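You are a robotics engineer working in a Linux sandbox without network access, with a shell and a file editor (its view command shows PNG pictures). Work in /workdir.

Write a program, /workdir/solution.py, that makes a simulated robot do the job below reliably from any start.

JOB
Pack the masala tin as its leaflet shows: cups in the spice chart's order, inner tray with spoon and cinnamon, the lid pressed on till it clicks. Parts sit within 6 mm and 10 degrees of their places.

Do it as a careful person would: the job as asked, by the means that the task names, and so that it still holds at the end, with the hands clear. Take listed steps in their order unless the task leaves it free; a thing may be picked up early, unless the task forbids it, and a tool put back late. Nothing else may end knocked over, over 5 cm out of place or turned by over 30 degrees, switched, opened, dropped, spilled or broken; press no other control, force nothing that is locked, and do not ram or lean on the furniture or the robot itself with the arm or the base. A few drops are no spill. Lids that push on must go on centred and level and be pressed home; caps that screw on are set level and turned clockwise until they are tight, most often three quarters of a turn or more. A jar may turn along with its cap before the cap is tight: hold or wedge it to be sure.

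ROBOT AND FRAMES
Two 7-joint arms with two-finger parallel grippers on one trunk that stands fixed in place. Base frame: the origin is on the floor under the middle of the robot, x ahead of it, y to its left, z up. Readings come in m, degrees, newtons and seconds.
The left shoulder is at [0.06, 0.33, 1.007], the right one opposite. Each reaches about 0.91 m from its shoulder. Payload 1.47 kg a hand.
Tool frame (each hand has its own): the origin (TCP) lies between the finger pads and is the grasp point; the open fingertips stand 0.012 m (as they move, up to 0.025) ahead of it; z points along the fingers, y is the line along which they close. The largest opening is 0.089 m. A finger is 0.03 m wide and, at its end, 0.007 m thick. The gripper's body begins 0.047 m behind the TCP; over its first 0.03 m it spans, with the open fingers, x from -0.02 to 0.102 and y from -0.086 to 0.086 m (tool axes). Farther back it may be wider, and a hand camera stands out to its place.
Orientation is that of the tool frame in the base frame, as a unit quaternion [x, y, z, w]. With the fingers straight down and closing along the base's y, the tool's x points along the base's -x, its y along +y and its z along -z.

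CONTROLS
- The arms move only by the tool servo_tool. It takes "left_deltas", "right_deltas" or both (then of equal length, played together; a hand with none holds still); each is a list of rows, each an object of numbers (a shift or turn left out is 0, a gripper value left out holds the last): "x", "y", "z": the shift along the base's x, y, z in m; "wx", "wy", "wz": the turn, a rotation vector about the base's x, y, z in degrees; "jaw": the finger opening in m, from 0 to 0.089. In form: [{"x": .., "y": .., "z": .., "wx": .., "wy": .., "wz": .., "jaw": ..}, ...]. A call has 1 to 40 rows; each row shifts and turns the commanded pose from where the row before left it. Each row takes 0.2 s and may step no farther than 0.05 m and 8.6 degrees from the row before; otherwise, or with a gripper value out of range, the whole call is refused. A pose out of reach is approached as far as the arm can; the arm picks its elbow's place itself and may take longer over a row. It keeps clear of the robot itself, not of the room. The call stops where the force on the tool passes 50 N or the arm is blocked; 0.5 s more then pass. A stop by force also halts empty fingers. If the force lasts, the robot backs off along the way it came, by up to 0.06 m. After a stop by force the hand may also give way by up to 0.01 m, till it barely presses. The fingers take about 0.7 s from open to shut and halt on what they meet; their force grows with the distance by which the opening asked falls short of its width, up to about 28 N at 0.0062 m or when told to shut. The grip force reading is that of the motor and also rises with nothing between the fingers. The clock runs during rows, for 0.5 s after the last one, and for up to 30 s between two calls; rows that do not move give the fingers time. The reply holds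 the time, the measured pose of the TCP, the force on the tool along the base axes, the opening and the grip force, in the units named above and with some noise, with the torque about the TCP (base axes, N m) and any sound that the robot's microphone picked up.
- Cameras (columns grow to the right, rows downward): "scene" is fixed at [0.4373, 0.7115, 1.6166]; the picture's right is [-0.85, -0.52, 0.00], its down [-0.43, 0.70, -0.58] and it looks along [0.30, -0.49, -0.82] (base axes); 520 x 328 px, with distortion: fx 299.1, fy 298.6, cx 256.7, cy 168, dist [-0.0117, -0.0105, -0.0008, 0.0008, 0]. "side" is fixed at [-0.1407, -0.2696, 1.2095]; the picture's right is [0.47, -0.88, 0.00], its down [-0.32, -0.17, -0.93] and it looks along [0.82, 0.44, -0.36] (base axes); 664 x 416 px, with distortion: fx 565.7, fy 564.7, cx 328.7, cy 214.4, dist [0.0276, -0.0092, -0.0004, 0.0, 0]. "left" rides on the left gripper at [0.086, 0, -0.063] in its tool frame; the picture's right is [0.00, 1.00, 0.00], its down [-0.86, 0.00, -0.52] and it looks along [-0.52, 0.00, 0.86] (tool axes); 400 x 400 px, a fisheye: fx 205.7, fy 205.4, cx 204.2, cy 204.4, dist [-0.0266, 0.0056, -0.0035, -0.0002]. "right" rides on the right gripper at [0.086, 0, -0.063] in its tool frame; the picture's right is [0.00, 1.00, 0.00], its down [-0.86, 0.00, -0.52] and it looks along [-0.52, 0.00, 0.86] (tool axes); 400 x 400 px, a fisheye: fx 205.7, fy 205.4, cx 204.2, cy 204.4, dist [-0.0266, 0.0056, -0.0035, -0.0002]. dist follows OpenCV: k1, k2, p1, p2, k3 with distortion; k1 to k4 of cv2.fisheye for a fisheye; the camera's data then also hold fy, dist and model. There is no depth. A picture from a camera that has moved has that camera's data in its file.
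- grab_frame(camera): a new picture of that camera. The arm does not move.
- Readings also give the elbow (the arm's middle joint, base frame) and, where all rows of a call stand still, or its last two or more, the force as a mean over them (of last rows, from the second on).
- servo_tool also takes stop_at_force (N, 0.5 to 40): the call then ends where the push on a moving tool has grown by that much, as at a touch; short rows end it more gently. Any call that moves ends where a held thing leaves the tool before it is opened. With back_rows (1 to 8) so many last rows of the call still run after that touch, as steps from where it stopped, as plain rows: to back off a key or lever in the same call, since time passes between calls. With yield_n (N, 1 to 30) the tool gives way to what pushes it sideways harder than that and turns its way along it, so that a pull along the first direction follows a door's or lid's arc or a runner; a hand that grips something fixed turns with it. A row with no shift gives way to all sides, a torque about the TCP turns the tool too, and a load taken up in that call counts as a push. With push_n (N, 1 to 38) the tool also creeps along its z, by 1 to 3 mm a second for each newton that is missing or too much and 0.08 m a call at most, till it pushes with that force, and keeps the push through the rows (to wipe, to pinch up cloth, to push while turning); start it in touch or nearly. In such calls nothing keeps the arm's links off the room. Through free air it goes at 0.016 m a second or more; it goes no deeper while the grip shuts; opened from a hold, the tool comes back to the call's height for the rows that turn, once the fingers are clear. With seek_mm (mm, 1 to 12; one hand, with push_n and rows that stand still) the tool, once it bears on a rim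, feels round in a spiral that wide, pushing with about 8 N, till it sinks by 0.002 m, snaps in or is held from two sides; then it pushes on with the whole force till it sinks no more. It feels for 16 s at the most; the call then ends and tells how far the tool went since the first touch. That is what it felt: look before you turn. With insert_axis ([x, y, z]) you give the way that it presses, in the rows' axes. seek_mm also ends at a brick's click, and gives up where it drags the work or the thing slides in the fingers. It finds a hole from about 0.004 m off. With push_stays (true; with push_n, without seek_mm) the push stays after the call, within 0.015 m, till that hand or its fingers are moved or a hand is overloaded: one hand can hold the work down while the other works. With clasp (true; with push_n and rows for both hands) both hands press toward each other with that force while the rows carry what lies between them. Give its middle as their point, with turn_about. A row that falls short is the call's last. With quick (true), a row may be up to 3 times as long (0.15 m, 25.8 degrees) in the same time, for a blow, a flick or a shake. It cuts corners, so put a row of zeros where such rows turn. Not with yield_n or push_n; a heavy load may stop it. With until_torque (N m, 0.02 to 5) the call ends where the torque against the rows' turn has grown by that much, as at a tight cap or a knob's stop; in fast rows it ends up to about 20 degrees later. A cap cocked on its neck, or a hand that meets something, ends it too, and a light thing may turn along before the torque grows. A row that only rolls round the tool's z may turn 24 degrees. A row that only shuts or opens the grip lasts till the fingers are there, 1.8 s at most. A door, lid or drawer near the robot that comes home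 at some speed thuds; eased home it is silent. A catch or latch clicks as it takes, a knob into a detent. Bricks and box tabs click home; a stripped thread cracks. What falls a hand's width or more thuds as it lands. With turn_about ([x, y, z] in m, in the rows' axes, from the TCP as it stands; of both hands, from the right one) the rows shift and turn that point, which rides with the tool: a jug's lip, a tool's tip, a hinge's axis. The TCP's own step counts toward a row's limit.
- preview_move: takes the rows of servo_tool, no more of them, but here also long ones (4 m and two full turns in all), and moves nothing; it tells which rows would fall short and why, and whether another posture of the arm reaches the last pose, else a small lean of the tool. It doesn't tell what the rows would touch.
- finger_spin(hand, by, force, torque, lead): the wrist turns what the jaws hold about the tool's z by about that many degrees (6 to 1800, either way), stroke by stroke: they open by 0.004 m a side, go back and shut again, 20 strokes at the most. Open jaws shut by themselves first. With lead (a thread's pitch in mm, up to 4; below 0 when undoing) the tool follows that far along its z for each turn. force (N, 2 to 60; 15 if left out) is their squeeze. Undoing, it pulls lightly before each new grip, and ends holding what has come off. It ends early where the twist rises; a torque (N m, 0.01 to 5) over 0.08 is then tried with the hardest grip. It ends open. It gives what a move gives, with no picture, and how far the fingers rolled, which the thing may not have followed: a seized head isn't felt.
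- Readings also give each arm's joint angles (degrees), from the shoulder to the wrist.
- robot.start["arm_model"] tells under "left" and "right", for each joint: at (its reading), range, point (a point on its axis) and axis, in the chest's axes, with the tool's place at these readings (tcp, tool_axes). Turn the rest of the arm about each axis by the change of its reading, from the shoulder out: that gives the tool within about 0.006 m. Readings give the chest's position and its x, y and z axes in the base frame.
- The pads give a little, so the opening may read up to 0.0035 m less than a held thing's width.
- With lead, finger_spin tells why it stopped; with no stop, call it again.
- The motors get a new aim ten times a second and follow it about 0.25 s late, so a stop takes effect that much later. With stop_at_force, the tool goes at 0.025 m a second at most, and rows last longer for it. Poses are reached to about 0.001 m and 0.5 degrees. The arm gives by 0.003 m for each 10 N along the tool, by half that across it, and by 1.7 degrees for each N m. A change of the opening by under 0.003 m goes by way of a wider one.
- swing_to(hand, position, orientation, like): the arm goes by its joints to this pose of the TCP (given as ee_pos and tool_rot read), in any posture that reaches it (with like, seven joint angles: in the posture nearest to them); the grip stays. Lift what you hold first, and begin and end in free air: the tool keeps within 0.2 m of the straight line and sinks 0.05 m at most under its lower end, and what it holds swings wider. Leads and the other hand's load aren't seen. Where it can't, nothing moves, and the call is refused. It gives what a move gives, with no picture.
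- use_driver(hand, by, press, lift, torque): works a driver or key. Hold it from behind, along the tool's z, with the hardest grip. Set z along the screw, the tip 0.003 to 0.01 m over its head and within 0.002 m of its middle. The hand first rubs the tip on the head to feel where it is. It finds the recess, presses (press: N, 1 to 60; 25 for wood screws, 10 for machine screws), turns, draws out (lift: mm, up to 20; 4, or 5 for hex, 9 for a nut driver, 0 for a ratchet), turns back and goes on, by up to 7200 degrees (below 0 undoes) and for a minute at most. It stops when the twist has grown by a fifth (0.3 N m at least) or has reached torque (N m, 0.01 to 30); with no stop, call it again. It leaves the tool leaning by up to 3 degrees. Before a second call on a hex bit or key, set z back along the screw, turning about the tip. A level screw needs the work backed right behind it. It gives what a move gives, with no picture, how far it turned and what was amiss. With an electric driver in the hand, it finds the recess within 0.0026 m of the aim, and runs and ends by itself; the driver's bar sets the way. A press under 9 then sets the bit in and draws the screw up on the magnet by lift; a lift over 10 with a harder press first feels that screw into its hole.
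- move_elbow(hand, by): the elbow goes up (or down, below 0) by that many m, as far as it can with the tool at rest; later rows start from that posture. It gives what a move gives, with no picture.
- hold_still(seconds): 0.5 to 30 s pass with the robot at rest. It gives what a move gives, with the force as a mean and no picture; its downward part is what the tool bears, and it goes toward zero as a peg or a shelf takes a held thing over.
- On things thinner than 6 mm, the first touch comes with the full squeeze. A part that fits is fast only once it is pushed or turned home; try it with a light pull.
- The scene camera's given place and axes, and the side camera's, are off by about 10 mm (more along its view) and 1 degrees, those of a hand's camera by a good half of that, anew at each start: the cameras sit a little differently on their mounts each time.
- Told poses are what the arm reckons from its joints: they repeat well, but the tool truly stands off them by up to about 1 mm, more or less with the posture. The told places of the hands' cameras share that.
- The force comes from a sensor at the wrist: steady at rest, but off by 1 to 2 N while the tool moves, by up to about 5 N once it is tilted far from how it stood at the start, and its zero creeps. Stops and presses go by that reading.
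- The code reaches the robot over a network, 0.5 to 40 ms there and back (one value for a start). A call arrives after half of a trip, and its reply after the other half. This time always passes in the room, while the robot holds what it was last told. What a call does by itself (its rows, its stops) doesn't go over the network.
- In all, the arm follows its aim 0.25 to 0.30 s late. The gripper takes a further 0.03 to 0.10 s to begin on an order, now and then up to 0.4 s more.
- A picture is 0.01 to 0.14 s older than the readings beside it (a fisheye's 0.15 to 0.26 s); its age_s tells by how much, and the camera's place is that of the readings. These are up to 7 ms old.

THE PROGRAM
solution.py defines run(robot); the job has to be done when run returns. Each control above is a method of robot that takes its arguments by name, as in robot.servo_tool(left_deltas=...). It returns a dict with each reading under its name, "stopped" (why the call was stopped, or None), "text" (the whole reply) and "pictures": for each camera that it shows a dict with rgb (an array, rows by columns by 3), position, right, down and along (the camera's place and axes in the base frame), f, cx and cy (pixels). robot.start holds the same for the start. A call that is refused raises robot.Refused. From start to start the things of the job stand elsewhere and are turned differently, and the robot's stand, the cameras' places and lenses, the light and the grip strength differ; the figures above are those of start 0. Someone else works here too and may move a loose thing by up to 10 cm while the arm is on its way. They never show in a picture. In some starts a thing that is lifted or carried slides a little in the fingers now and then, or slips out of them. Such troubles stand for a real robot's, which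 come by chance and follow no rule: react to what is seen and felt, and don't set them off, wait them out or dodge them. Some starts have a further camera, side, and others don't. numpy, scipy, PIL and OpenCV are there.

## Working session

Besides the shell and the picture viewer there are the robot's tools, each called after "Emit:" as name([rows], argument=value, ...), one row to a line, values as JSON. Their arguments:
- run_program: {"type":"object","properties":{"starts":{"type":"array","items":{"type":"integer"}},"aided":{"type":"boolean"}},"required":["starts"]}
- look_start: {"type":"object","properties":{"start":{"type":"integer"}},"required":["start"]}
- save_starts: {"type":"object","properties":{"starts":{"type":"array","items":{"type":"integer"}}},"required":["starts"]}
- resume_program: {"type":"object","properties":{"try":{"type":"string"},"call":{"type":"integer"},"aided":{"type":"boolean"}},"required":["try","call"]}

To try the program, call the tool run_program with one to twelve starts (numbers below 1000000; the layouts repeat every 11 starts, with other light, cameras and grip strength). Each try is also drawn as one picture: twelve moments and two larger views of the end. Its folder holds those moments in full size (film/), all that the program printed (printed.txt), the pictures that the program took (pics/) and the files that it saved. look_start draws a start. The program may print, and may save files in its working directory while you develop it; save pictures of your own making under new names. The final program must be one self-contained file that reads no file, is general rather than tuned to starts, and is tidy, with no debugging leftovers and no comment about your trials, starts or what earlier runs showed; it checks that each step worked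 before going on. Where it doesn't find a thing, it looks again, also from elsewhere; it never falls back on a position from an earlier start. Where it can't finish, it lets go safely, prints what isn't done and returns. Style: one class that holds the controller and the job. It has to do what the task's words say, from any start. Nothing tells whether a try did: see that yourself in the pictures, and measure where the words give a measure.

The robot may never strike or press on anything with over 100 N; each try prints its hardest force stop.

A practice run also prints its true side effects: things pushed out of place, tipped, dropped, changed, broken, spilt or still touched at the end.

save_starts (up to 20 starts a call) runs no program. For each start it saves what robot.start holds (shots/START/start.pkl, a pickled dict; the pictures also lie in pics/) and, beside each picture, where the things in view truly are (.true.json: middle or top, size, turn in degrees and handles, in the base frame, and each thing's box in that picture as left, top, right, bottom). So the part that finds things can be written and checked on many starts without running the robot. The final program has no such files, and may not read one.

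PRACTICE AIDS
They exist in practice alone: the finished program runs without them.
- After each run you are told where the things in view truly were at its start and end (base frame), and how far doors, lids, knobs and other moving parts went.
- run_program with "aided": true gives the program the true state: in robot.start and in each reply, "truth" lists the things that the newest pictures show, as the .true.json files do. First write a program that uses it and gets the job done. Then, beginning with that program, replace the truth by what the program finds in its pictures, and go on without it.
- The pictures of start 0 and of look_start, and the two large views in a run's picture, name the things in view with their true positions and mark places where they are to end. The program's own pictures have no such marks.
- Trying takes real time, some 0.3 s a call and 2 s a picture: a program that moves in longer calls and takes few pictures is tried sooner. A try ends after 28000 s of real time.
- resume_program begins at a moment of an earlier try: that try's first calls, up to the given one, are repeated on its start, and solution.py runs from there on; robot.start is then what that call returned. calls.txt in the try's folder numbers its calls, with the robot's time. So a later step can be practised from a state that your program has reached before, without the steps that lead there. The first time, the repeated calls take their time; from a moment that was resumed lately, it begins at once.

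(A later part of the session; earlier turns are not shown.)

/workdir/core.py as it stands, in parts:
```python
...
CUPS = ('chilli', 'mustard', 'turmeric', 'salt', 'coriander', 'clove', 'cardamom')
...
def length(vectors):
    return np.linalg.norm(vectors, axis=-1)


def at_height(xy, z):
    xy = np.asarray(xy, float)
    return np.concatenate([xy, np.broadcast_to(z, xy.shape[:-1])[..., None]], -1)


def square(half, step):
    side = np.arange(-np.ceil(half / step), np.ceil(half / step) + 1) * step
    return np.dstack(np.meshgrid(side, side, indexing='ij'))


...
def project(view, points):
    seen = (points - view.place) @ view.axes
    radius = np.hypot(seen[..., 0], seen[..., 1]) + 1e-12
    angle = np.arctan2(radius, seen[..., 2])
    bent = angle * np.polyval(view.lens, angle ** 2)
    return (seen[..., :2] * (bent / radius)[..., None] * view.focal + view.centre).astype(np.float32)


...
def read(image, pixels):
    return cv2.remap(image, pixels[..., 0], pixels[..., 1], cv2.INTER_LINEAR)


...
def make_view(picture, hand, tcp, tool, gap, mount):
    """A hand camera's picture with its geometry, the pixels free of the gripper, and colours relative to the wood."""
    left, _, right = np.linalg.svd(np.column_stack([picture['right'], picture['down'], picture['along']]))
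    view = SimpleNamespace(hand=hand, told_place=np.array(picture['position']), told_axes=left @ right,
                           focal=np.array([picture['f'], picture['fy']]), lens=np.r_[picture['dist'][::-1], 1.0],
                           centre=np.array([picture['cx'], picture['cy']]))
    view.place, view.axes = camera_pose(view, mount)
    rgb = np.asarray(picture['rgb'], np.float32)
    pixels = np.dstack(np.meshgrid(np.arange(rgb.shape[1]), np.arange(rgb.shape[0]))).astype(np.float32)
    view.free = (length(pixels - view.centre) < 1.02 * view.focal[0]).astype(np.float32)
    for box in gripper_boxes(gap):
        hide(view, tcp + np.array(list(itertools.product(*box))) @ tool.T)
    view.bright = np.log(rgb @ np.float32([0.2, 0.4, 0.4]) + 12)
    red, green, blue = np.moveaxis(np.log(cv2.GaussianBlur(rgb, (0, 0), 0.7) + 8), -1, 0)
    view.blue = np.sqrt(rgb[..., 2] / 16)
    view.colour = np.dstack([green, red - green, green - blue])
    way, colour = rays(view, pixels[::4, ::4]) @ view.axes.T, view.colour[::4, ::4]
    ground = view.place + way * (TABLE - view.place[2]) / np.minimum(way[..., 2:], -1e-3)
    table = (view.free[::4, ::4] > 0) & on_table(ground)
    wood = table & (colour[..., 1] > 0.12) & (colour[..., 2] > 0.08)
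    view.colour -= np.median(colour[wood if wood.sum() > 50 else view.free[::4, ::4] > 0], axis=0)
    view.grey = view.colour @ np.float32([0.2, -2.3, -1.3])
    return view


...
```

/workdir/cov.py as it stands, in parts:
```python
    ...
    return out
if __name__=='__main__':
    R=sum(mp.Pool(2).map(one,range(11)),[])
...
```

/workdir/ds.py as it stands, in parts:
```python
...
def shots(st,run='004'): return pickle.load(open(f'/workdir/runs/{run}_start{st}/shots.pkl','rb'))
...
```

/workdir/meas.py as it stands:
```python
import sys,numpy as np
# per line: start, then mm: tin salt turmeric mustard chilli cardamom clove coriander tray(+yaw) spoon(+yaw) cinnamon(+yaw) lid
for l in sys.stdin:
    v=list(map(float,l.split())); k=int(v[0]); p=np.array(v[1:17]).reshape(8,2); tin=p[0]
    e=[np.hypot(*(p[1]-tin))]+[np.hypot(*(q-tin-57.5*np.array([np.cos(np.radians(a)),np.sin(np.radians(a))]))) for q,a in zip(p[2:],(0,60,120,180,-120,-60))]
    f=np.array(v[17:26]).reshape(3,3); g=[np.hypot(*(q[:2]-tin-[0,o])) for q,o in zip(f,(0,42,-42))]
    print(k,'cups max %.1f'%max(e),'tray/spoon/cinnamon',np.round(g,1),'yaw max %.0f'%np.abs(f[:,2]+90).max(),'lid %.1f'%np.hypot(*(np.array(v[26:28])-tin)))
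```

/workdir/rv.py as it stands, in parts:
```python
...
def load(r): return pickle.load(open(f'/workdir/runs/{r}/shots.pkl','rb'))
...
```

Emit:
run_program(starts=[101,102,103,104,105,106,107,108,109,110,111,112])

```text
start 101: the program ran to its end; ended at 517 s after 256 calls; force stops 0; side effects: none; picture: runs/051_start101/film.png
truly, at the start (base frame, m): masala tin middle [0.754, 0.169, 0.771], turned -89.0 degrees; salt cup middle [0.65, -0.109, 0.758], turned -111.0 degrees; turmeric cup middle [0.581, 0.429, 0.758], turned -73.0 degrees; mustard seed cup middle [0.55, 0.339, 0.758], turned -79.0 degrees; chilli powder cup middle [0.598, 0.061, 0.758], turned -59.0 degrees; cardamom cup middle [0.602, 0.552, 0.758], turned -114.0 degrees; clove cup middle [0.565, -0.202, 0.758], turned -98.0 degrees; coriander seed cup middle [0.692, 0.519, 0.758], turned -80.0 degrees; inner tray middle [0.742, 0.363, 0.749], turned -90.0 degrees; spice spoon middle [0.655, -0.221, 0.745], turned -119.0 degrees; cinnamon stick middle [0.63, -0.303, 0.746], turned -83.0 degrees; masala tin lid middle [0.802, -0.074, 0.759], turned -86.0 degrees
truly, at the end (base frame, m): masala tin middle [0.755, 0.168, 0.771], turned -89.0 degrees; salt cup middle [0.756, 0.167, 0.762], turned -83.0 degrees; turmeric cup middle [0.813, 0.168, 0.762], turned -82.0 degrees; mustard seed cup middle [0.783, 0.218, 0.762], turned -21.0 degrees; chilli powder cup middle [0.726, 0.217, 0.762], turned -94.0 degrees; cardamom cup middle [0.697, 0.168, 0.762], turned -139.0 degrees; clove cup middle [0.725, 0.118, 0.762], turned 10.0 degrees; coriander seed cup middle [0.783, 0.119, 0.762], turned -159.0 degrees; inner tray middle [0.756, 0.167, 0.789], turned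 -90.0 degrees; spice spoon middle [0.757, 0.208, 0.788], turned -90.0 degrees; cinnamon stick middle [0.756, 0.124, 0.789], turned -90.0 degrees; masala tin lid middle [0.755, 0.168, 0.81], turned -57.0 degrees
The tin is packed and its lid has clicked.

start 102: the program ran to its end; ended at 522 s after 259 calls; force stops 0; side effects: none; picture: runs/051_start102/film.png
truly, at the start (base frame, m): masala tin middle [0.747, 0.14, 0.771], turned -101.0 degrees; salt cup middle [0.585, -0.143, 0.758], turned -104.0 degrees; turmeric cup middle [0.595, 0.422, 0.758], turned -109.0 degrees; mustard seed cup middle [0.579, 0.222, 0.758], turned -99.0 degrees; chilli powder cup middle [0.614, -0.034, 0.758], turned -91.0 degrees; cardamom cup middle [0.576, 0.519, 0.758], turned -90.0 degrees; clove cup middle [0.614, -0.267, 0.758], turned -58.0 degrees; coriander seed cup middle [0.813, 0.497, 0.758], turned -103.0 degrees; inner tray middle [0.768, 0.353, 0.749], turned -93.0 degrees; spice spoon middle [0.747, -0.223, 0.745], turned -82.0 degrees; cinnamon stick middle [0.723, -0.324, 0.746], turned -84.0 degrees; masala tin lid middle [0.785, -0.088, 0.759], turned -90.0 degrees
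truly, at the end (base frame, m): masala tin middle [0.748, 0.139, 0.771], turned -101.0 degrees; salt cup middle [0.747, 0.138, 0.762], turned -81.0 degrees; turmeric cup middle [0.805, 0.138, 0.762], turned -117.0 degrees; mustard seed cup middle [0.774, 0.19, 0.762], turned -28.0 degrees; chilli powder cup middle [0.718, 0.189, 0.762], turned -118.0 degrees; cardamom cup middle [0.69, 0.138, 0.762], turned -107.0 degrees; clove cup middle [0.718, 0.09, 0.762], turned 59.0 degrees; coriander seed cup middle [0.777, 0.089, 0.762], turned -170.0 degrees; inner tray middle [0.748, 0.139, 0.789], turned -91.0 degrees; spice spoon middle [0.749, 0.18, 0.788], turned -91.0 degrees; cinnamon stick middle [0.748, 0.097, 0.789], turned -91.0 degrees; masala tin lid middle [0.748, 0.139, 0.81], turned -63.0 degrees; masala leaflet middle [0.991, 0.35, 0.873], turned -88.0 degrees
The tin is packed and its lid has clicked.

start 103: the program ran to its end; ended at 510 s after 254 calls; force stops 0; side effects: none; picture: runs/051_start103/film.png
truly, at the start (base frame, m): masala tin middle [0.688, 0.145, 0.771], turned -77.0 degrees; salt cup middle [0.594, -0.14, 0.758], turned -69.0 degrees; turmeric cup middle [0.578, 0.389, 0.758], turned -91.0 degrees; mustard seed cup middle [0.562, 0.306, 0.758], turned -90.0 degrees; chilli powder cup middle [0.574, -0.035, 0.758], turned -77.0 degrees; cardamom cup middle [0.558, 0.501, 0.758], turned -112.0 degrees; clove cup middle [0.599, -0.269, 0.758], turned -68.0 degrees; coriander seed cup middle [0.656, 0.561, 0.758], turned -111.0 degrees; inner tray middle [0.755, 0.377, 0.749], turned -91.0 degrees; spice spoon middle [0.73, -0.23, 0.745], turned -92.0 degrees; cinnamon stick middle [0.757, -0.316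, 0.746], turned -101.0 degrees; masala tin lid middle [0.761, -0.091, 0.759], turned -88.0 degrees
truly, at the end (base frame, m): masala tin middle [0.689, 0.144, 0.771], turned -77.0 degrees; salt cup middle [0.69, 0.145, 0.762], turned -49.0 degrees; turmeric cup middle [0.747, 0.145, 0.762], turned -101.0 degrees; mustard seed cup middle [0.718, 0.194, 0.762], turned -47.0 degrees; chilli powder cup middle [0.66, 0.195, 0.762], turned -101.0 degrees; cardamom cup middle [0.632, 0.144, 0.762], turned -133.0 degrees; clove cup middle [0.659, 0.093, 0.762], turned 54.0 degrees; coriander seed cup middle [0.718, 0.095, 0.762], turned 166.0 degrees; inner tray middle [0.689, 0.145, 0.789], turned -90.0 degrees; spice spoon middle [0.688, 0.187, 0.788], turned -89.0 degrees; cinnamon stick middle [0.687, 0.104, 0.789], turned -89.0 degrees; masala tin lid middle [0.689, 0.144, 0.81], turned -73.0 degrees
Taking it up anew: the fingers missed the tray.
The tin is packed and its lid has clicked.

start 104: the program ran to its end; ended at 547 s after 278 calls; force stops 0; side effects: none; picture: runs/051_start104/film.png
truly, at the start (base frame, m): masala tin middle [0.728, 0.147, 0.771], turned -81.0 degrees; salt cup middle [0.563, -0.144, 0.758], turned -102.0 degrees; turmeric cup middle [0.597, 0.422, 0.758], turned -90.0 degrees; mustard seed cup middle [0.567, 0.228, 0.758], turned -88.0 degrees; chilli powder cup middle [0.593, -0.065, 0.758], turned -89.0 degrees; cardamom cup middle [0.59, 0.556, 0.758], turned -65.0 degrees; clove cup middle [0.577, -0.232, 0.758], turned -89.0 degrees; coriander seed cup middle [0.766, 0.574, 0.758], turned -75.0 degrees; inner tray middle [0.772, 0.376, 0.749], turned -80.0 degrees; spice spoon middle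 [0.741, -0.219, 0.745], turned -93.0 degrees; cinnamon stick middle [0.688, -0.329, 0.746], turned -86.0 degrees; masala tin lid middle [0.747, -0.075, 0.759], turned -83.0 degrees
truly, at the end (base frame, m): masala tin middle [0.729, 0.147, 0.771], turned -81.0 degrees; salt cup middle [0.729, 0.147, 0.762], turned -77.0 degrees; turmeric cup middle [0.786, 0.147, 0.762], turned -83.0 degrees; mustard seed cup middle [0.758, 0.196, 0.762], turned -12.0 degrees; chilli powder cup middle [0.7, 0.197, 0.762], turned -96.0 degrees; cardamom cup middle [0.671, 0.147, 0.762], turned -34.0 degrees; clove cup middle [0.7, 0.098, 0.762], turned 24.0 degrees; coriander seed cup middle [0.757, 0.098, 0.762], turned -155.0 degrees; inner tray middle [0.728, 0.148, 0.789], turned -90.0 degrees; spice spoon middle [0.728, 0.191, 0.788], turned -90.0 degrees; cinnamon stick middle [0.727, 0.106, 0.789], turned -89.0 degrees; masala tin lid middle [0.729, 0.147, 0.81], turned -68.0 degrees
Taking it up anew: the fingers missed the turmeric.
Taking it up anew: the cardamom slipped out of the fingers.
The tin is packed and its lid has clicked.

start 105: the program ran to its end; ended at 493 s after 242 calls; force stops 0; side effects: none; picture: runs/051_start105/film.png
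truly, at the start (base frame, m): masala tin middle [0.69, 0.134, 0.771], turned -73.0 degrees; salt cup middle [0.594, -0.125, 0.758], turned -105.0 degrees; turmeric cup middle [0.633, 0.415, 0.758], turned -100.0 degrees; mustard seed cup middle [0.555, 0.303, 0.758], turned -79.0 degrees; chilli powder cup middle [0.573, -0.04, 0.758], turned -81.0 degrees; cardamom cup middle [0.586, 0.555, 0.758], turned -64.0 degrees; clove cup middle [0.581, -0.249, 0.758], turned -61.0 degrees; coriander seed cup middle [0.691, 0.578, 0.758], turned -65.0 degrees; inner tray middle [0.774, 0.376, 0.749], turned -95.0 degrees; spice spoon middle [0.727, -0.233, 0.745], turned -102.0 degrees; cinnamon stick middle [0.703, -0.325, 0.746], turned -89.0 degrees; masala tin lid middle [0.775, -0.09, 0.759], turned -90.0 degrees
truly, at the end (base frame, m): masala tin middle [0.691, 0.132, 0.771], turned -73.0 degrees; salt cup middle [0.689, 0.13, 0.762], turned -85.0 degrees; turmeric cup middle [0.749, 0.13, 0.762], turned -107.0 degrees; mustard seed cup middle [0.72, 0.179, 0.762], turned -13.0 degrees; chilli powder cup middle [0.662, 0.183, 0.762], turned -104.0 degrees; cardamom cup middle [0.632, 0.133, 0.762], turned -86.0 degrees; clove cup middle [0.661, 0.081, 0.762], turned 58.0 degrees; coriander seed cup middle [0.719, 0.081, 0.762], turned -146.0 degrees; inner tray middle [0.691, 0.131, 0.789], turned -91.0 degrees; spice spoon middle [0.692, 0.172, 0.788], turned -91.0 degrees; cinnamon stick middle [0.691, 0.088, 0.789], turned -91.0 degrees; masala tin lid middle [0.691, 0.132, 0.81], turned -76.0 degrees
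The tin is packed and its lid has clicked.

start 106: the program ran to its end; ended at 639 s after 328 calls; force stops 0; side effects: none; picture: runs/051_start106/film.png
truly, at the start (base frame, m): masala tin middle [0.748, 0.141, 0.771], turned -82.0 degrees; salt cup middle [0.548, -0.15, 0.758], turned -83.0 degrees; turmeric cup middle [0.563, 0.407, 0.758], turned -107.0 degrees; mustard seed cup middle [0.592, 0.297, 0.758], turned -64.0 degrees; chilli powder cup middle [0.571, 0.069, 0.758], turned -86.0 degrees; cardamom cup middle [0.569, 0.513, 0.758], turned -104.0 degrees; clove cup middle [0.637, -0.138, 0.758], turned -73.0 degrees; coriander seed cup middle [0.707, 0.58, 0.758], turned -124.0 degrees; inner tray middle [0.782, 0.35, 0.749], turned -88.0 degrees; spice spoon middle [0.639, -0.234, 0.745], turned -96.0 degrees; cinnamon stick middle [0.771, -0.228, 0.746], turned -100.0 degrees; masala tin lid middle [0.795, -0.093, 0.759], turned -88.0 degrees
truly, at the end (base frame, m): masala tin middle [0.749, 0.14, 0.771], turned -82.0 degrees; salt cup middle [0.751, 0.141, 0.762], turned -51.0 degrees; turmeric cup middle [0.808, 0.141, 0.762], turned -112.0 degrees; mustard seed cup middle [0.778, 0.19, 0.762], turned -7.0 degrees; chilli powder cup middle [0.72, 0.19, 0.762], turned -120.0 degrees; cardamom cup middle [0.691, 0.14, 0.762], turned -123.0 degrees; clove cup middle [0.72, 0.09, 0.762], turned 23.0 degrees; coriander seed cup middle [0.778, 0.09, 0.762], turned -114.0 degrees; inner tray middle [0.749, 0.142, 0.789], turned -90.0 degrees; spice spoon middle [0.748, 0.183, 0.788], turned -90.0 degrees; cinnamon stick middle [0.748, 0.101, 0.789], turned -89.0 degrees; masala tin lid middle [0.749, 0.14, 0.81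], turned -58.0 degrees
Taking it up anew: the coriander slipped out of the fingers.
Taking it up anew: the spoon slipped out of the fingers.
Taking it up anew: the lid does not go in.
The tin is packed and its lid has clicked.

start 107: the program ran to its end; ended at 378 s after 222 calls; force stops 0; side effects: none; picture: runs/051_start107/film.png
truly, at the start (base frame, m): masala tin middle [0.697, 0.125, 0.771], turned -96.0 degrees; salt cup middle [0.551, -0.108, 0.758], turned -96.0 degrees; turmeric cup middle [0.558, 0.412, 0.758], turned -105.0 degrees; mustard seed cup middle [0.598, 0.275, 0.758], turned -60.0 degrees; chilli powder cup middle [0.596, -0.022, 0.758], turned -87.0 degrees; cardamom cup middle [0.585, 0.52, 0.758], turned -89.0 degrees; clove cup middle [0.561, -0.188, 0.758], turned -80.0 degrees; coriander seed cup middle [0.705, 0.552, 0.758], turned -66.0 degrees; inner tray middle [0.78, 0.333, 0.749], turned -91.0 degrees; spice spoon middle [0.831, -0.236, 0.745], turned -54.0 degrees; cinnamon stick middle [0.689, -0.297, 0.746], turned -123.0 degrees; masala tin lid middle [0.74, -0.088, 0.759], turned -93.0 degrees
truly, at the end (base frame, m): masala tin middle [0.697, 0.125, 0.771], turned -96.0 degrees; salt cup middle [0.551, -0.108, 0.758], turned -96.0 degrees; turmeric cup middle [0.558, 0.412, 0.758], turned -105.0 degrees; mustard seed cup middle [0.598, 0.275, 0.758], turned -60.0 degrees; chilli powder cup middle [0.668, 0.074, 0.77], turned -62.0 degrees; cardamom cup middle [0.585, 0.52, 0.758], turned -89.0 degrees; clove cup middle [0.561, -0.188, 0.758], turned -80.0 degrees; coriander seed cup middle [0.705, 0.552, 0.758], turned -66.0 degrees; inner tray middle [0.78, 0.333, 0.749],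 turned -91.0 degrees; spice spoon middle [0.831, -0.236, 0.745], turned -54.0 degrees; cinnamon stick middle [0.689, -0.297, 0.746], turned -123.0 degrees; masala tin lid middle [0.74, -0.088, 0.759], turned -93.0 degrees; masala leaflet middle [0.989, 0.341, 0.873], turned -88.0 degrees
Taking it up anew: the chilli slipped out of the fingers.
Stopped: the chilli is nowhere to be seen. Not in place: chilli, mustard, turmeric, salt, coriander, clove, cardamom, tray, cinnamon, spoon, lid.

start 108: the program ran to its end; ended at 523 s after 257 calls; force stops 0; side effects: none; picture: runs/051_start108/film.png
truly, at the start (base frame, m): masala tin middle [0.732, 0.152, 0.771], turned -80.0 degrees; salt cup middle [0.592, -0.129, 0.758], turned -96.0 degrees; turmeric cup middle [0.588, 0.424, 0.758], turned -111.0 degrees; mustard seed cup middle [0.578, 0.282, 0.758], turned -96.0 degrees; chilli powder cup middle [0.573, -0.011, 0.758], turned -74.0 degrees; cardamom cup middle [0.579, 0.548, 0.758], turned -123.0 degrees; clove cup middle [0.621, -0.241, 0.758], turned -94.0 degrees; coriander seed cup middle [0.684, 0.52, 0.758], turned -72.0 degrees; inner tray middle [0.733, 0.359, 0.749], turned -90.0 degrees; spice spoon middle [0.753, -0.228, 0.745], turned -79.0 degrees; cinnamon stick middle [0.721, -0.296, 0.746], turned -85.0 degrees; masala tin lid middle [0.783, -0.084, 0.759], turned -96.0 degrees
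truly, at the end (base frame, m): masala tin middle [0.733, 0.152, 0.771], turned -80.0 degrees; salt cup middle [0.734, 0.152, 0.762], turned -70.0 degrees; turmeric cup middle [0.79, 0.151, 0.762], turned -118.0 degrees; mustard seed cup middle [0.759, 0.203, 0.762], turned -31.0 degrees; chilli powder cup middle [0.704, 0.202, 0.762], turned -101.0 degrees; cardamom cup middle [0.674, 0.15, 0.762], turned -144.0 degrees; clove cup middle [0.704, 0.101, 0.762], turned 23.0 degrees; coriander seed cup middle [0.762, 0.102, 0.762], turned -148.0 degrees; inner tray middle [0.731, 0.153, 0.789], turned -89.0 degrees; spice spoon middle [0.731, 0.194, 0.788], turned -89.0 degrees; cinnamon stick middle [0.731, 0.11, 0.789], turned -89.0 degrees; masala tin lid middle [0.733, 0.152, 0.81], turned -68.0 degrees
The tin is packed and its lid has clicked.

start 109: the program ran to its end; ended at 502 s after 249 calls; force stops 0; side effects: none; picture: runs/051_start109/film.png
truly, at the start (base frame, m): masala tin middle [0.735, 0.16, 0.771], turned -104.0 degrees; salt cup middle [0.558, -0.11, 0.758], turned -99.0 degrees; turmeric cup middle [0.591, 0.4, 0.758], turned -102.0 degrees; mustard seed cup middle [0.57, 0.3, 0.758], turned -84.0 degrees; chilli powder cup middle [0.566, 0.063, 0.758], turned -93.0 degrees; cardamom cup middle [0.573, 0.515, 0.758], turned -94.0 degrees; clove cup middle [0.548, -0.218, 0.758], turned -87.0 degrees; coriander seed cup middle [0.779, 0.538, 0.758], turned -92.0 degrees; inner tray middle [0.754, 0.387, 0.749], turned -81.0 degrees; spice spoon middle [0.725, -0.226, 0.745], turned -60.0 degrees; cinnamon stick middle [0.576, -0.307, 0.746], turned -90.0 degrees; masala tin lid middle [0.77, -0.076, 0.759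], turned -88.0 degrees
truly, at the end (base frame, m): masala tin middle [0.737, 0.159, 0.771], turned -104.0 degrees; salt cup middle [0.736, 0.159, 0.762], turned -73.0 degrees; turmeric cup middle [0.795, 0.159, 0.762], turned -106.0 degrees; mustard seed cup middle [0.763, 0.211, 0.762], turned -18.0 degrees; chilli powder cup middle [0.707, 0.209, 0.762], turned -135.0 degrees; cardamom cup middle [0.679, 0.16, 0.762], turned -109.0 degrees; clove cup middle [0.707, 0.109, 0.762], turned 26.0 degrees; coriander seed cup middle [0.765, 0.108, 0.762], turned -168.0 degrees; inner tray middle [0.739, 0.16, 0.789], turned -90.0 degrees; spice spoon middle [0.739, 0.202, 0.788], turned -90.0 degrees; cinnamon stick middle [0.738, 0.118, 0.789], turned -90.0 degrees; masala tin lid middle [0.737, 0.159, 0.81], turned -72.0 degrees
Taking it up anew: the chilli slipped out of the fingers.
The tin is packed and its lid has clicked.

start 110: the program ran to its end; ended at 487 s after 237 calls; force stops 0; side effects: none; picture: runs/051_start110/film.png
truly, at the start (base frame, m): masala tin middle [0.706, 0.155, 0.771], turned -97.0 degrees; salt cup middle [0.578, -0.148, 0.758], turned -80.0 degrees; turmeric cup middle [0.582, 0.409, 0.758], turned -75.0 degrees; mustard seed cup middle [0.595, 0.323, 0.758], turned -72.0 degrees; chilli powder cup middle [0.613, -0.006, 0.758], turned -87.0 degrees; cardamom cup middle [0.558, 0.54, 0.758], turned -63.0 degrees; clove cup middle [0.573, -0.233, 0.758], turned -73.0 degrees; coriander seed cup middle [0.735, 0.549, 0.758], turned -84.0 degrees; inner tray middle [0.758, 0.388, 0.749], turned -97.0 degrees; spice spoon middle [0.73, -0.221, 0.745], turned -116.0 degrees; cinnamon stick middle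 [0.598, -0.315, 0.746], turned -114.0 degrees; masala tin lid middle [0.772, -0.073, 0.759], turned -91.0 degrees
truly, at the end (base frame, m): masala tin middle [0.707, 0.154, 0.771], turned -97.0 degrees; salt cup middle [0.706, 0.154, 0.762], turned -49.0 degrees; turmeric cup middle [0.763, 0.155, 0.762], turned -81.0 degrees; mustard seed cup middle [0.736, 0.204, 0.762], turned -13.0 degrees; chilli powder cup middle [0.678, 0.205, 0.762], turned -115.0 degrees; cardamom cup middle [0.649, 0.154, 0.762], turned -85.0 degrees; clove cup middle [0.678, 0.103, 0.762], turned 28.0 degrees; coriander seed cup middle [0.736, 0.105, 0.762], turned -166.0 degrees; inner tray middle [0.708, 0.153, 0.789], turned -89.0 degrees; spice spoon middle [0.706, 0.195, 0.788], turned -90.0 degrees; cinnamon stick middle [0.707, 0.112, 0.789], turned -89.0 degrees; masala tin lid middle [0.707, 0.154, 0.81], turned -76.0 degrees
Taking it up anew: the spoon slipped out of the fingers.
The tin is packed and its lid has clicked.

start 111: the program ran to its end; ended at 485 s after 236 calls; force stops 0; side effects: none; picture: runs/051_start111/film.png
truly, at the start (base frame, m): masala tin middle [0.702, 0.151, 0.771], turned -83.0 degrees; salt cup middle [0.583, -0.11, 0.758], turned -105.0 degrees; turmeric cup middle [0.611, 0.403, 0.758], turned -102.0 degrees; mustard seed cup middle [0.561, 0.317, 0.758], turned -100.0 degrees; chilli powder cup middle [0.601, -0.008, 0.758], turned -105.0 degrees; cardamom cup middle [0.602, 0.515, 0.758], turned -78.0 degrees; clove cup middle [0.564, -0.241, 0.758], turned -98.0 degrees; coriander seed cup middle [0.758, 0.531, 0.758], turned -107.0 degrees; inner tray middle [0.789, 0.376, 0.749], turned -79.0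 degrees; spice spoon middle [0.73, -0.234, 0.745], turned -103.0 degrees; cinnamon stick middle [0.75, -0.306, 0.746], turned -105.0 degrees; masala tin lid middle [0.777, -0.083, 0.759], turned -94.0 degrees
truly, at the end (base frame, m): masala tin middle [0.702, 0.151, 0.771], turned -83.0 degrees; turmeric cup middle [0.759, 0.151, 0.762], turned -106.0 degrees; mustard seed cup middle [0.73, 0.202, 0.762], turned -42.0 degrees; chilli powder cup middle [0.672, 0.201, 0.762], turned -133.0 degrees; cardamom cup middle [0.644, 0.152, 0.762], turned -100.0 degrees; coriander seed cup middle [0.731, 0.101, 0.762], turned 178.0 degrees; inner tray middle [0.702, 0.152, 0.789], turned -91.0 degrees; spice spoon middle [0.703, 0.192, 0.788], turned -90.0 degrees; cinnamon stick middle [0.7, 0.11, 0.789], turned -90.0 degrees; masala tin lid middle [0.702, 0.151, 0.81], turned -80.0 degrees
The tin is packed and its lid has clicked.

start 112: the program ran to its end; ended at 541 s after 272 calls; force stops 0; side effects: none; picture: runs/051_start112/film.png
truly, at the start (base frame, m): masala tin middle [0.754, 0.168, 0.771], turned -89.0 degrees; salt cup middle [0.65, -0.11, 0.758], turned -111.0 degrees; turmeric cup middle [0.581, 0.428, 0.758], turned -73.0 degrees; mustard seed cup middle [0.55, 0.339, 0.758], turned -79.0 degrees; chilli powder cup middle [0.598, 0.06, 0.758], turned -59.0 degrees; cardamom cup middle [0.602, 0.552, 0.758], turned -114.0 degrees; clove cup middle [0.565, -0.202, 0.758], turned -98.0 degrees; coriander seed cup middle [0.693, 0.519, 0.758], turned -80.0 degrees; inner tray middle [0.743, 0.362, 0.749], turned -90.0 degrees; spice spoon middle [0.655, -0.221, 0.745], turned -120.0 degrees; cinnamon stick middle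 [0.629, -0.303, 0.746], turned -83.0 degrees; masala tin lid middle [0.802, -0.074, 0.759], turned -86.0 degrees
truly, at the end (base frame, m): masala tin middle [0.754, 0.168, 0.771], turned -89.0 degrees; salt cup middle [0.756, 0.168, 0.762], turned -82.0 degrees; turmeric cup middle [0.811, 0.168, 0.762], turned -83.0 degrees; mustard seed cup middle [0.782, 0.218, 0.762], turned -20.0 degrees; chilli powder cup middle [0.726, 0.219, 0.762], turned -94.0 degrees; cardamom cup middle [0.695, 0.169, 0.762], turned -139.0 degrees; clove cup middle [0.724, 0.119, 0.762], turned 15.0 degrees; coriander seed cup middle [0.782, 0.118, 0.762], turned 165.0 degrees; inner tray middle [0.754, 0.168, 0.789], turned -90.0 degrees; spice spoon middle [0.755, 0.21, 0.788], turned -90.0 degrees; cinnamon stick middle [0.753, 0.126, 0.789], turned -90.0 degrees; masala tin lid middle [0.754, 0.168, 0.81], turned -49.0 degrees
Taking it up anew: the mustard lies otherwise than planned for.
Taking it up anew: the coriander slipped out of the fingers.
Taking it up anew: the lid slipped out of the fingers.
The tin is packed and its lid has clicked.
```

```bash
cd /workdir && python meas.py <<'EOF'
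101 755 168 756 167 813 168 783 218 726 217 697 168 725 118 783 119 756 167 -90 757 208 -90 756 124 -90 755 168
102 748 139 747 138 805 138 774 190 718 189 690 138 718 90 777 89 748 139 -91 749 180 -91 748 97 -91 748 139
103 689 144 690 145 747 145 718 194 660 195 632 144 659 93 718 95 689 145 -90 688 187 -89 687 104 -89 689 144
104 729 147 729 147 786 147 758 196 700 197 671 147 700 98 757 98 728 148 -90 728 191 -90 727 106 -89 729 147
105 691 132 689 130 749 130 720 179 662 183 632 133 661 81 719 81 691 131 -91 692 172 -91 691 88 -91 691 132
106 749 140 751 141 808 141 778 190 720 190 691 140 720 90 778 90 749 142 -90 748 183 -90 748 101 -89 749 140
108 733 152 734 152 790 151 759 203 704 202 674 150 704 101 762 102 731 153 -89 731 194 -89 731 110 -89 733 152
109 737 159 736 159 795 159 763 211 707 209 679 160 707 109 765 108 739 160 -90 739 202 -90 738 118 -90 737 159
110 707 154 706 154 763 155 736 204 678 205 649 154 678 103 736 105 708 153 -89 706 195 -90 707 112 -89 707 154
112 754 168 756 168 811 168 782 218 726 219 695 169 724 119 782 118 754 168 -90 755 210 -90 753 126 -90 754 168
EOF
cp cand_051.py good_051.py; ls runs/051_start107/pics | sed -n 1,60p | grep png | tr '\n' ' '; ls runs/051_start111/pics | grep png | tail -16| tr '\n' ' '
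python - <<'EOF'
import glob,cv2,numpy as np
a=sorted(glob.glob('runs/051_start107/pics/*_left.png')); b=sorted(glob.glob('runs/051_start111/pics/*_left.png'))
ims=[cv2.resize(cv2.imread(f),None,fx=1.5,fy=1.5,interpolation=cv2.INTER_CUBIC) for f in (a[6:9]+b[-14:-11])]
cv2.imwrite('v/a.png',np.vstack([np.hstack(ims[:3]),np.hstack(ims[3:])]))
EOF
```

```text
101 cups max 1.4 tray/spoon/cinnamon [1.4 2.8 2.2] yaw max 0 lid 0.0
102 cups max 3.0 tray/spoon/cinnamon [0.  1.4 0. ] yaw max 1 lid 0.0
103 cups max 1.7 tray/spoon/cinnamon [1.  1.4 2.8] yaw max 1 lid 0.0
104 cups max 1.1 tray/spoon/cinnamon [1.4 2.2 2.2] yaw max 1 lid 0.0
105 cups max 2.8 tray/spoon/cinnamon [1.  2.2 2. ] yaw max 1 lid 0.0
106 cups max 2.2 tray/spoon/cinnamon [2.  1.4 3.2] yaw max 1 lid 0.0
108 cups max 3.0 tray/spoon/cinnamon [2.2 2.  2. ] yaw max 1 lid 0.0
109 cups max 3.5 tray/spoon/cinnamon [2.2 2.2 1.4] yaw max 0 lid 0.0
110 cups max 1.8 tray/spoon/cinnamon [1.4 1.4 0. ] yaw max 1 lid 0.0
112 cups max 2.0 tray/spoon/cinnamon [0. 1. 1.] yaw max 0 lid 0.0
000_left.png 000_right.png 000_scene.png 000_side.png 005_left.png 007_left.png 010_left.png 013_left.png 016_left.png 020_right.png 022_right.png 025_right.png 027_right.png 032_left.png 035_left.png 045_left.png 048_left.png 050_left.png 053_left.png 055_left.png 057_left.png 060_left.png 064_right.png 066_right.png 070_left.png 072_left.png 076_right.png 078_right.png 082_left.png 084_left.png 167_left.png 173_left.png 182_left.png 185_left.png 191_left.png 199_left.png 202_right.png 215_left.png 221_left.png 228_left.png 231_right.png 243_left.png 251_left.png 258_left.png 260_left.png 266_left.png 
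```

View /workdir/v/a.png

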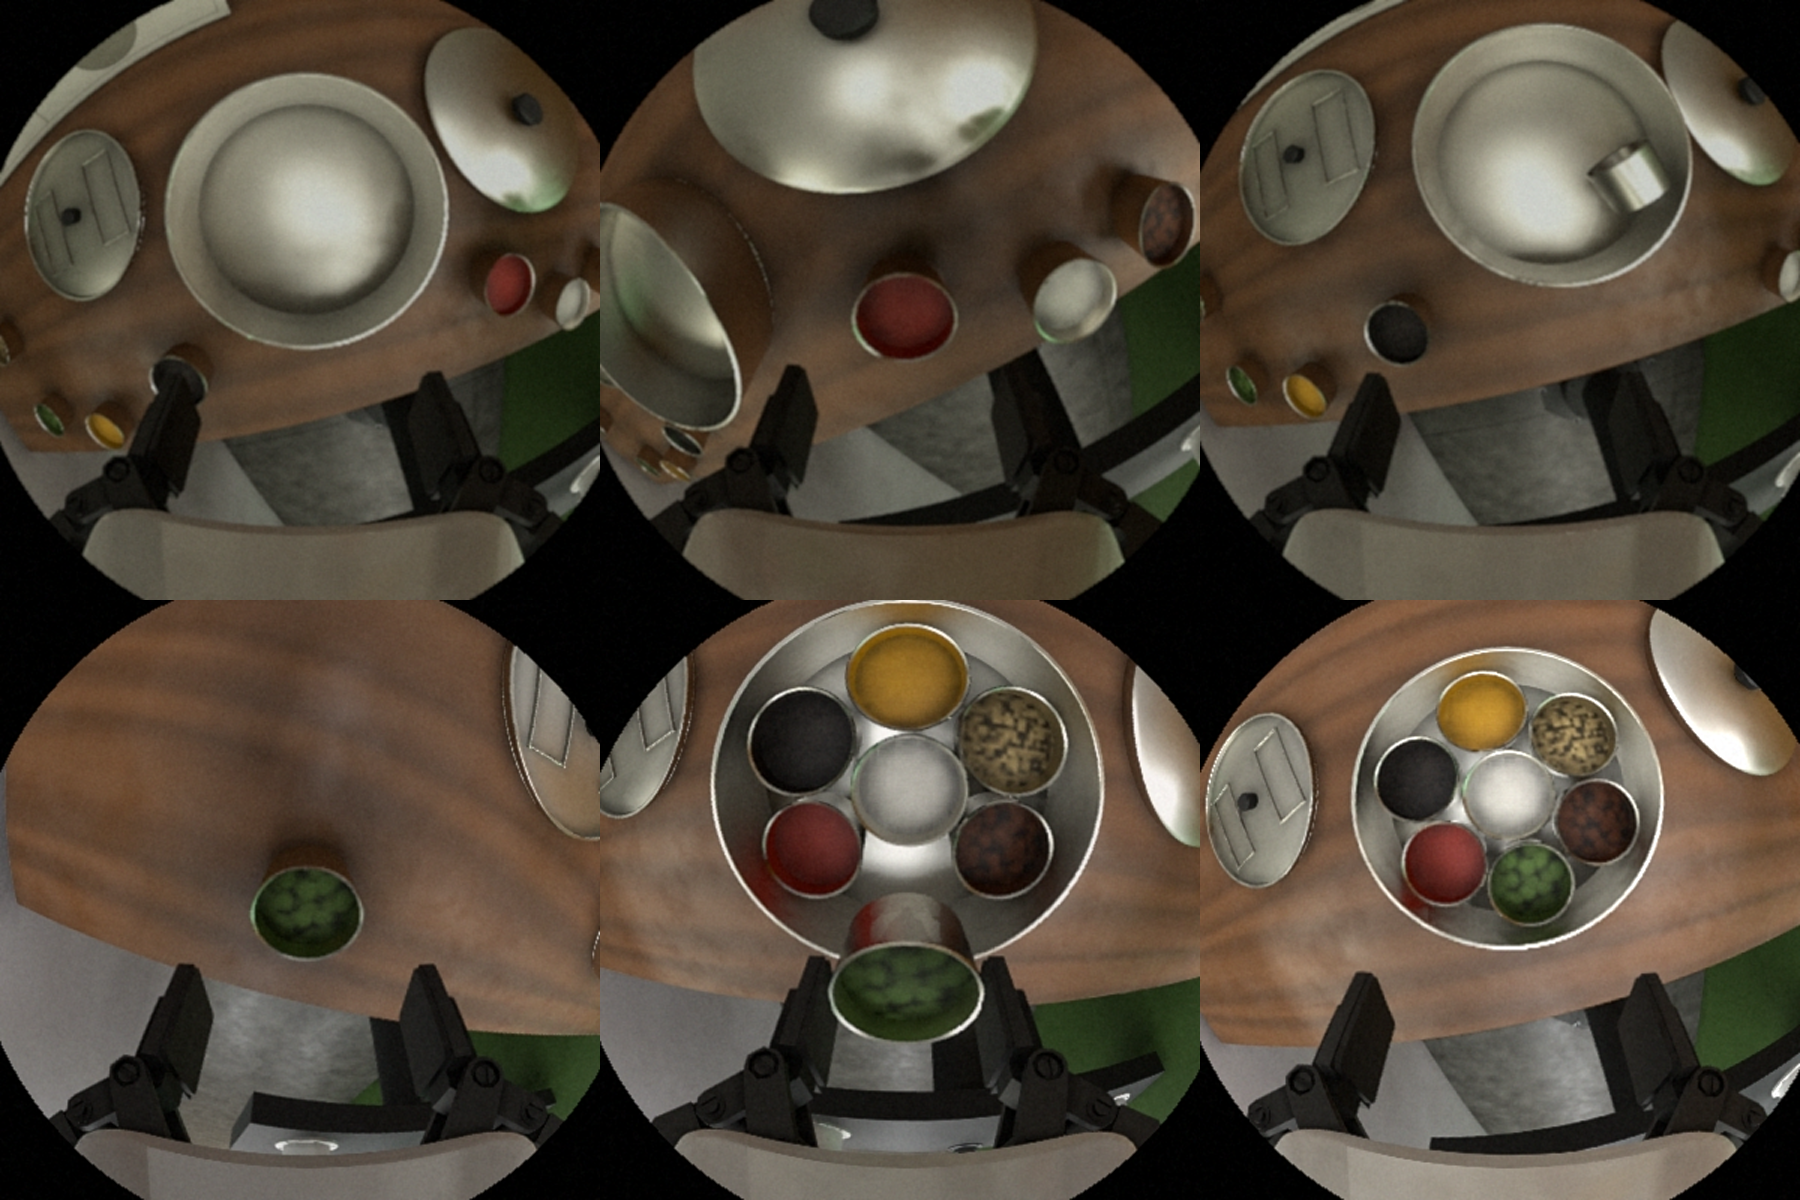

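```bash
cd /workdir; python - <<'EOF'
import pickle,glob
n=0
for f in sorted(glob.glob('runs/*/shots.pkl')):
    S=pickle.load(open(f,'rb'))
    if not S or not isinstance(S[0],dict) or 'T' not in S[0]: continue
    last=None
    for i,s in enumerate(S):
        if not isinstance(s['T'],dict): continue
        for k,t in s['T'].items():
            if isinstance(t,dict) and 'cup' in t.get('name','') and t.get('tilt',0)>15 and not s.get('held') and (k,t['centre'][:2])!=last:
                last=(k,t['centre'][:2]); n+=1
                if n==1: print(t)
                if t['centre'][2]>0.7685 or t['tilt']>100 or t['tilt']<80: print(f[5:-10],i,k,t['centre'],t['yaw'],t['tilt'])
print(n)
EOF
ls xp*.py; sed -n 1,60p xp3.py | cut -c1-220
```

```text
{'name': 'turmeric cup', 'centre': [0.779, 0.132, 0.77], 'size': [0.056, 0.054, 0.036], 'yaw': -176.0, 'tilt': 86, 'foot_top_z': [0.738, 0.803]}
021_start21 21 turmeric [0.779, 0.132, 0.77] -176.0 86
021_start26 16 mustard [0.63, 0.14, 0.77] -109.0 86
021_start31 12 chilli [0.698, 0.178, 0.771] -106.0 86
26
xp.py
xp0.py
xp1.py
xp2.py
xp3.py
xp_lean.py
xp_wall.py
def lay(p, n, side):
    hand = 'left' if p.things[n].xy[1] > -0.05 else 'right'
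    t0, t1 = (44, -22) if side else (0, 66)
    h = make_hold(n, 0, t0); h.offset += [0, 0, 0.006] @ tool_axes(0, t0) * (t0 > 0)
    p.pick(SimpleNamespace(hand=hand, yaw=0, hold=h, room=0)); xy = p.things[n].xy.copy(); xy[0] = 0.585; xy[1] = 0.66 if n == 'coriander' else xy[1]
    h.offset += [0, 0, 0.018] @ tool_axes(0, h.tilt) - [0, 0, 0.03] @ tool_axes(0, t1); h.tilt = t1
    p.go(*pose_for(h, xy, CARRY, 0)); p.move(*pose_for(h, xy, TABLE - 0.003, 0), 0.004, touch=4); p.release(TABLE, 0); p.things[n].lost = True
    p.park()
def XP(p):
    p.survey(); p.find('tin')
    rng = np.random.default_rng(int(p.things['tin'].xy[0] * 1e5)); out = []
    for n, side in XLIST:
        if rng.random() < 0.35: side = 180 - side
        try: lay(p, n, side)
        except InterruptedError as e:
            print('lay', n, e)
            if p.held: p.put_down()
            continue
        for k in range(10):
            if n in p.things and not p.things[n].lost and TOPPLED not in p.things: break
            try: p.advance(n)
            except InterruptedError as e: print('  ', e)
            except RuntimeError as e: print('  STOP', e); break
        out.append((n, side, k, p.T[n]['tilt']))
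    print(out); p.park()
```

```bash
cd /workdir && cat > it.py <<'EOF'
import sys,pickle,glob,json
exec(open('core.py').read())
def lying(pattern):
    for f in sorted(glob.glob(pattern+'/shots.pkl')):
        S=pickle.load(open(f,'rb'))
        if not S or not isinstance(S[0],dict) or 'mount' not in S[0] or not S[-1].get('T'): continue
        m={s['shot'][1]:s['mount'] for s in S}
        for i,s in enumerate(S):
            if s['held'] or 'tin' not in s['T']: continue
            tin=np.array(s['T']['tin']['centre'][:2])
            c=[t for k,t in s['T'].items() if k in CUPS and t['tilt']>15 and length(t['centre'][:2]-tin)<0.09]
            place=np.array(s['shot'][0]['position'])
            yield f[5:-10],i,s,m[s['shot'][1]],tin,(c[0] if c else None),length(place[:2]-tin)/(place[2]-0.77)
if __name__=='__main__':
    ims=[]
    for f,i,s,m,tin,c,sl in lying('runs/021_*'):
        if c and sl<0.7 and len(ims)<12:
            v=make_view(*s['shot'],m); px=project(v,at_height(tin+square(0.1,0.0007)[::-1,::-1],0.785))
            a=read(np.asarray(s['shot'][0]['rgb']),px).copy(); cv2.putText(a,'%s %d %.2f'%(f[-2:],i,sl),(3,14),0,0.5,(255,255,0),1); ims.append(a); print(f,i,c['centre'],c['yaw'])
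    while len(ims)%6: ims.append(ims[0]*0)
    cv2.imwrite('v/a.png',np.vstack([np.hstack(ims[k:k+6]) for k in range(0,len(ims),6)])[...,::-1])
EOF
python it.py
```

```text
021_start21 21 [0.779, 0.132, 0.77] -176.0
021_start21 22 [0.779, 0.132, 0.77] -176.0
021_start21 23 [0.779, 0.132, 0.77] -176.0
021_start21 24 [0.779, 0.132, 0.77] -176.0
021_start21 25 [0.779, 0.132, 0.77] -176.0
021_start21 26 [0.779, 0.132, 0.77] -176.0
021_start21 27 [0.779, 0.132, 0.77] -176.0
021_start26 16 [0.63, 0.14, 0.77] -109.0
021_start26 17 [0.63, 0.14, 0.77] -109.0
021_start26 18 [0.63, 0.14, 0.77] -109.0
021_start26 19 [0.63, 0.14, 0.77] -109.0
021_start26 20 [0.63, 0.14, 0.77] -109.0
```

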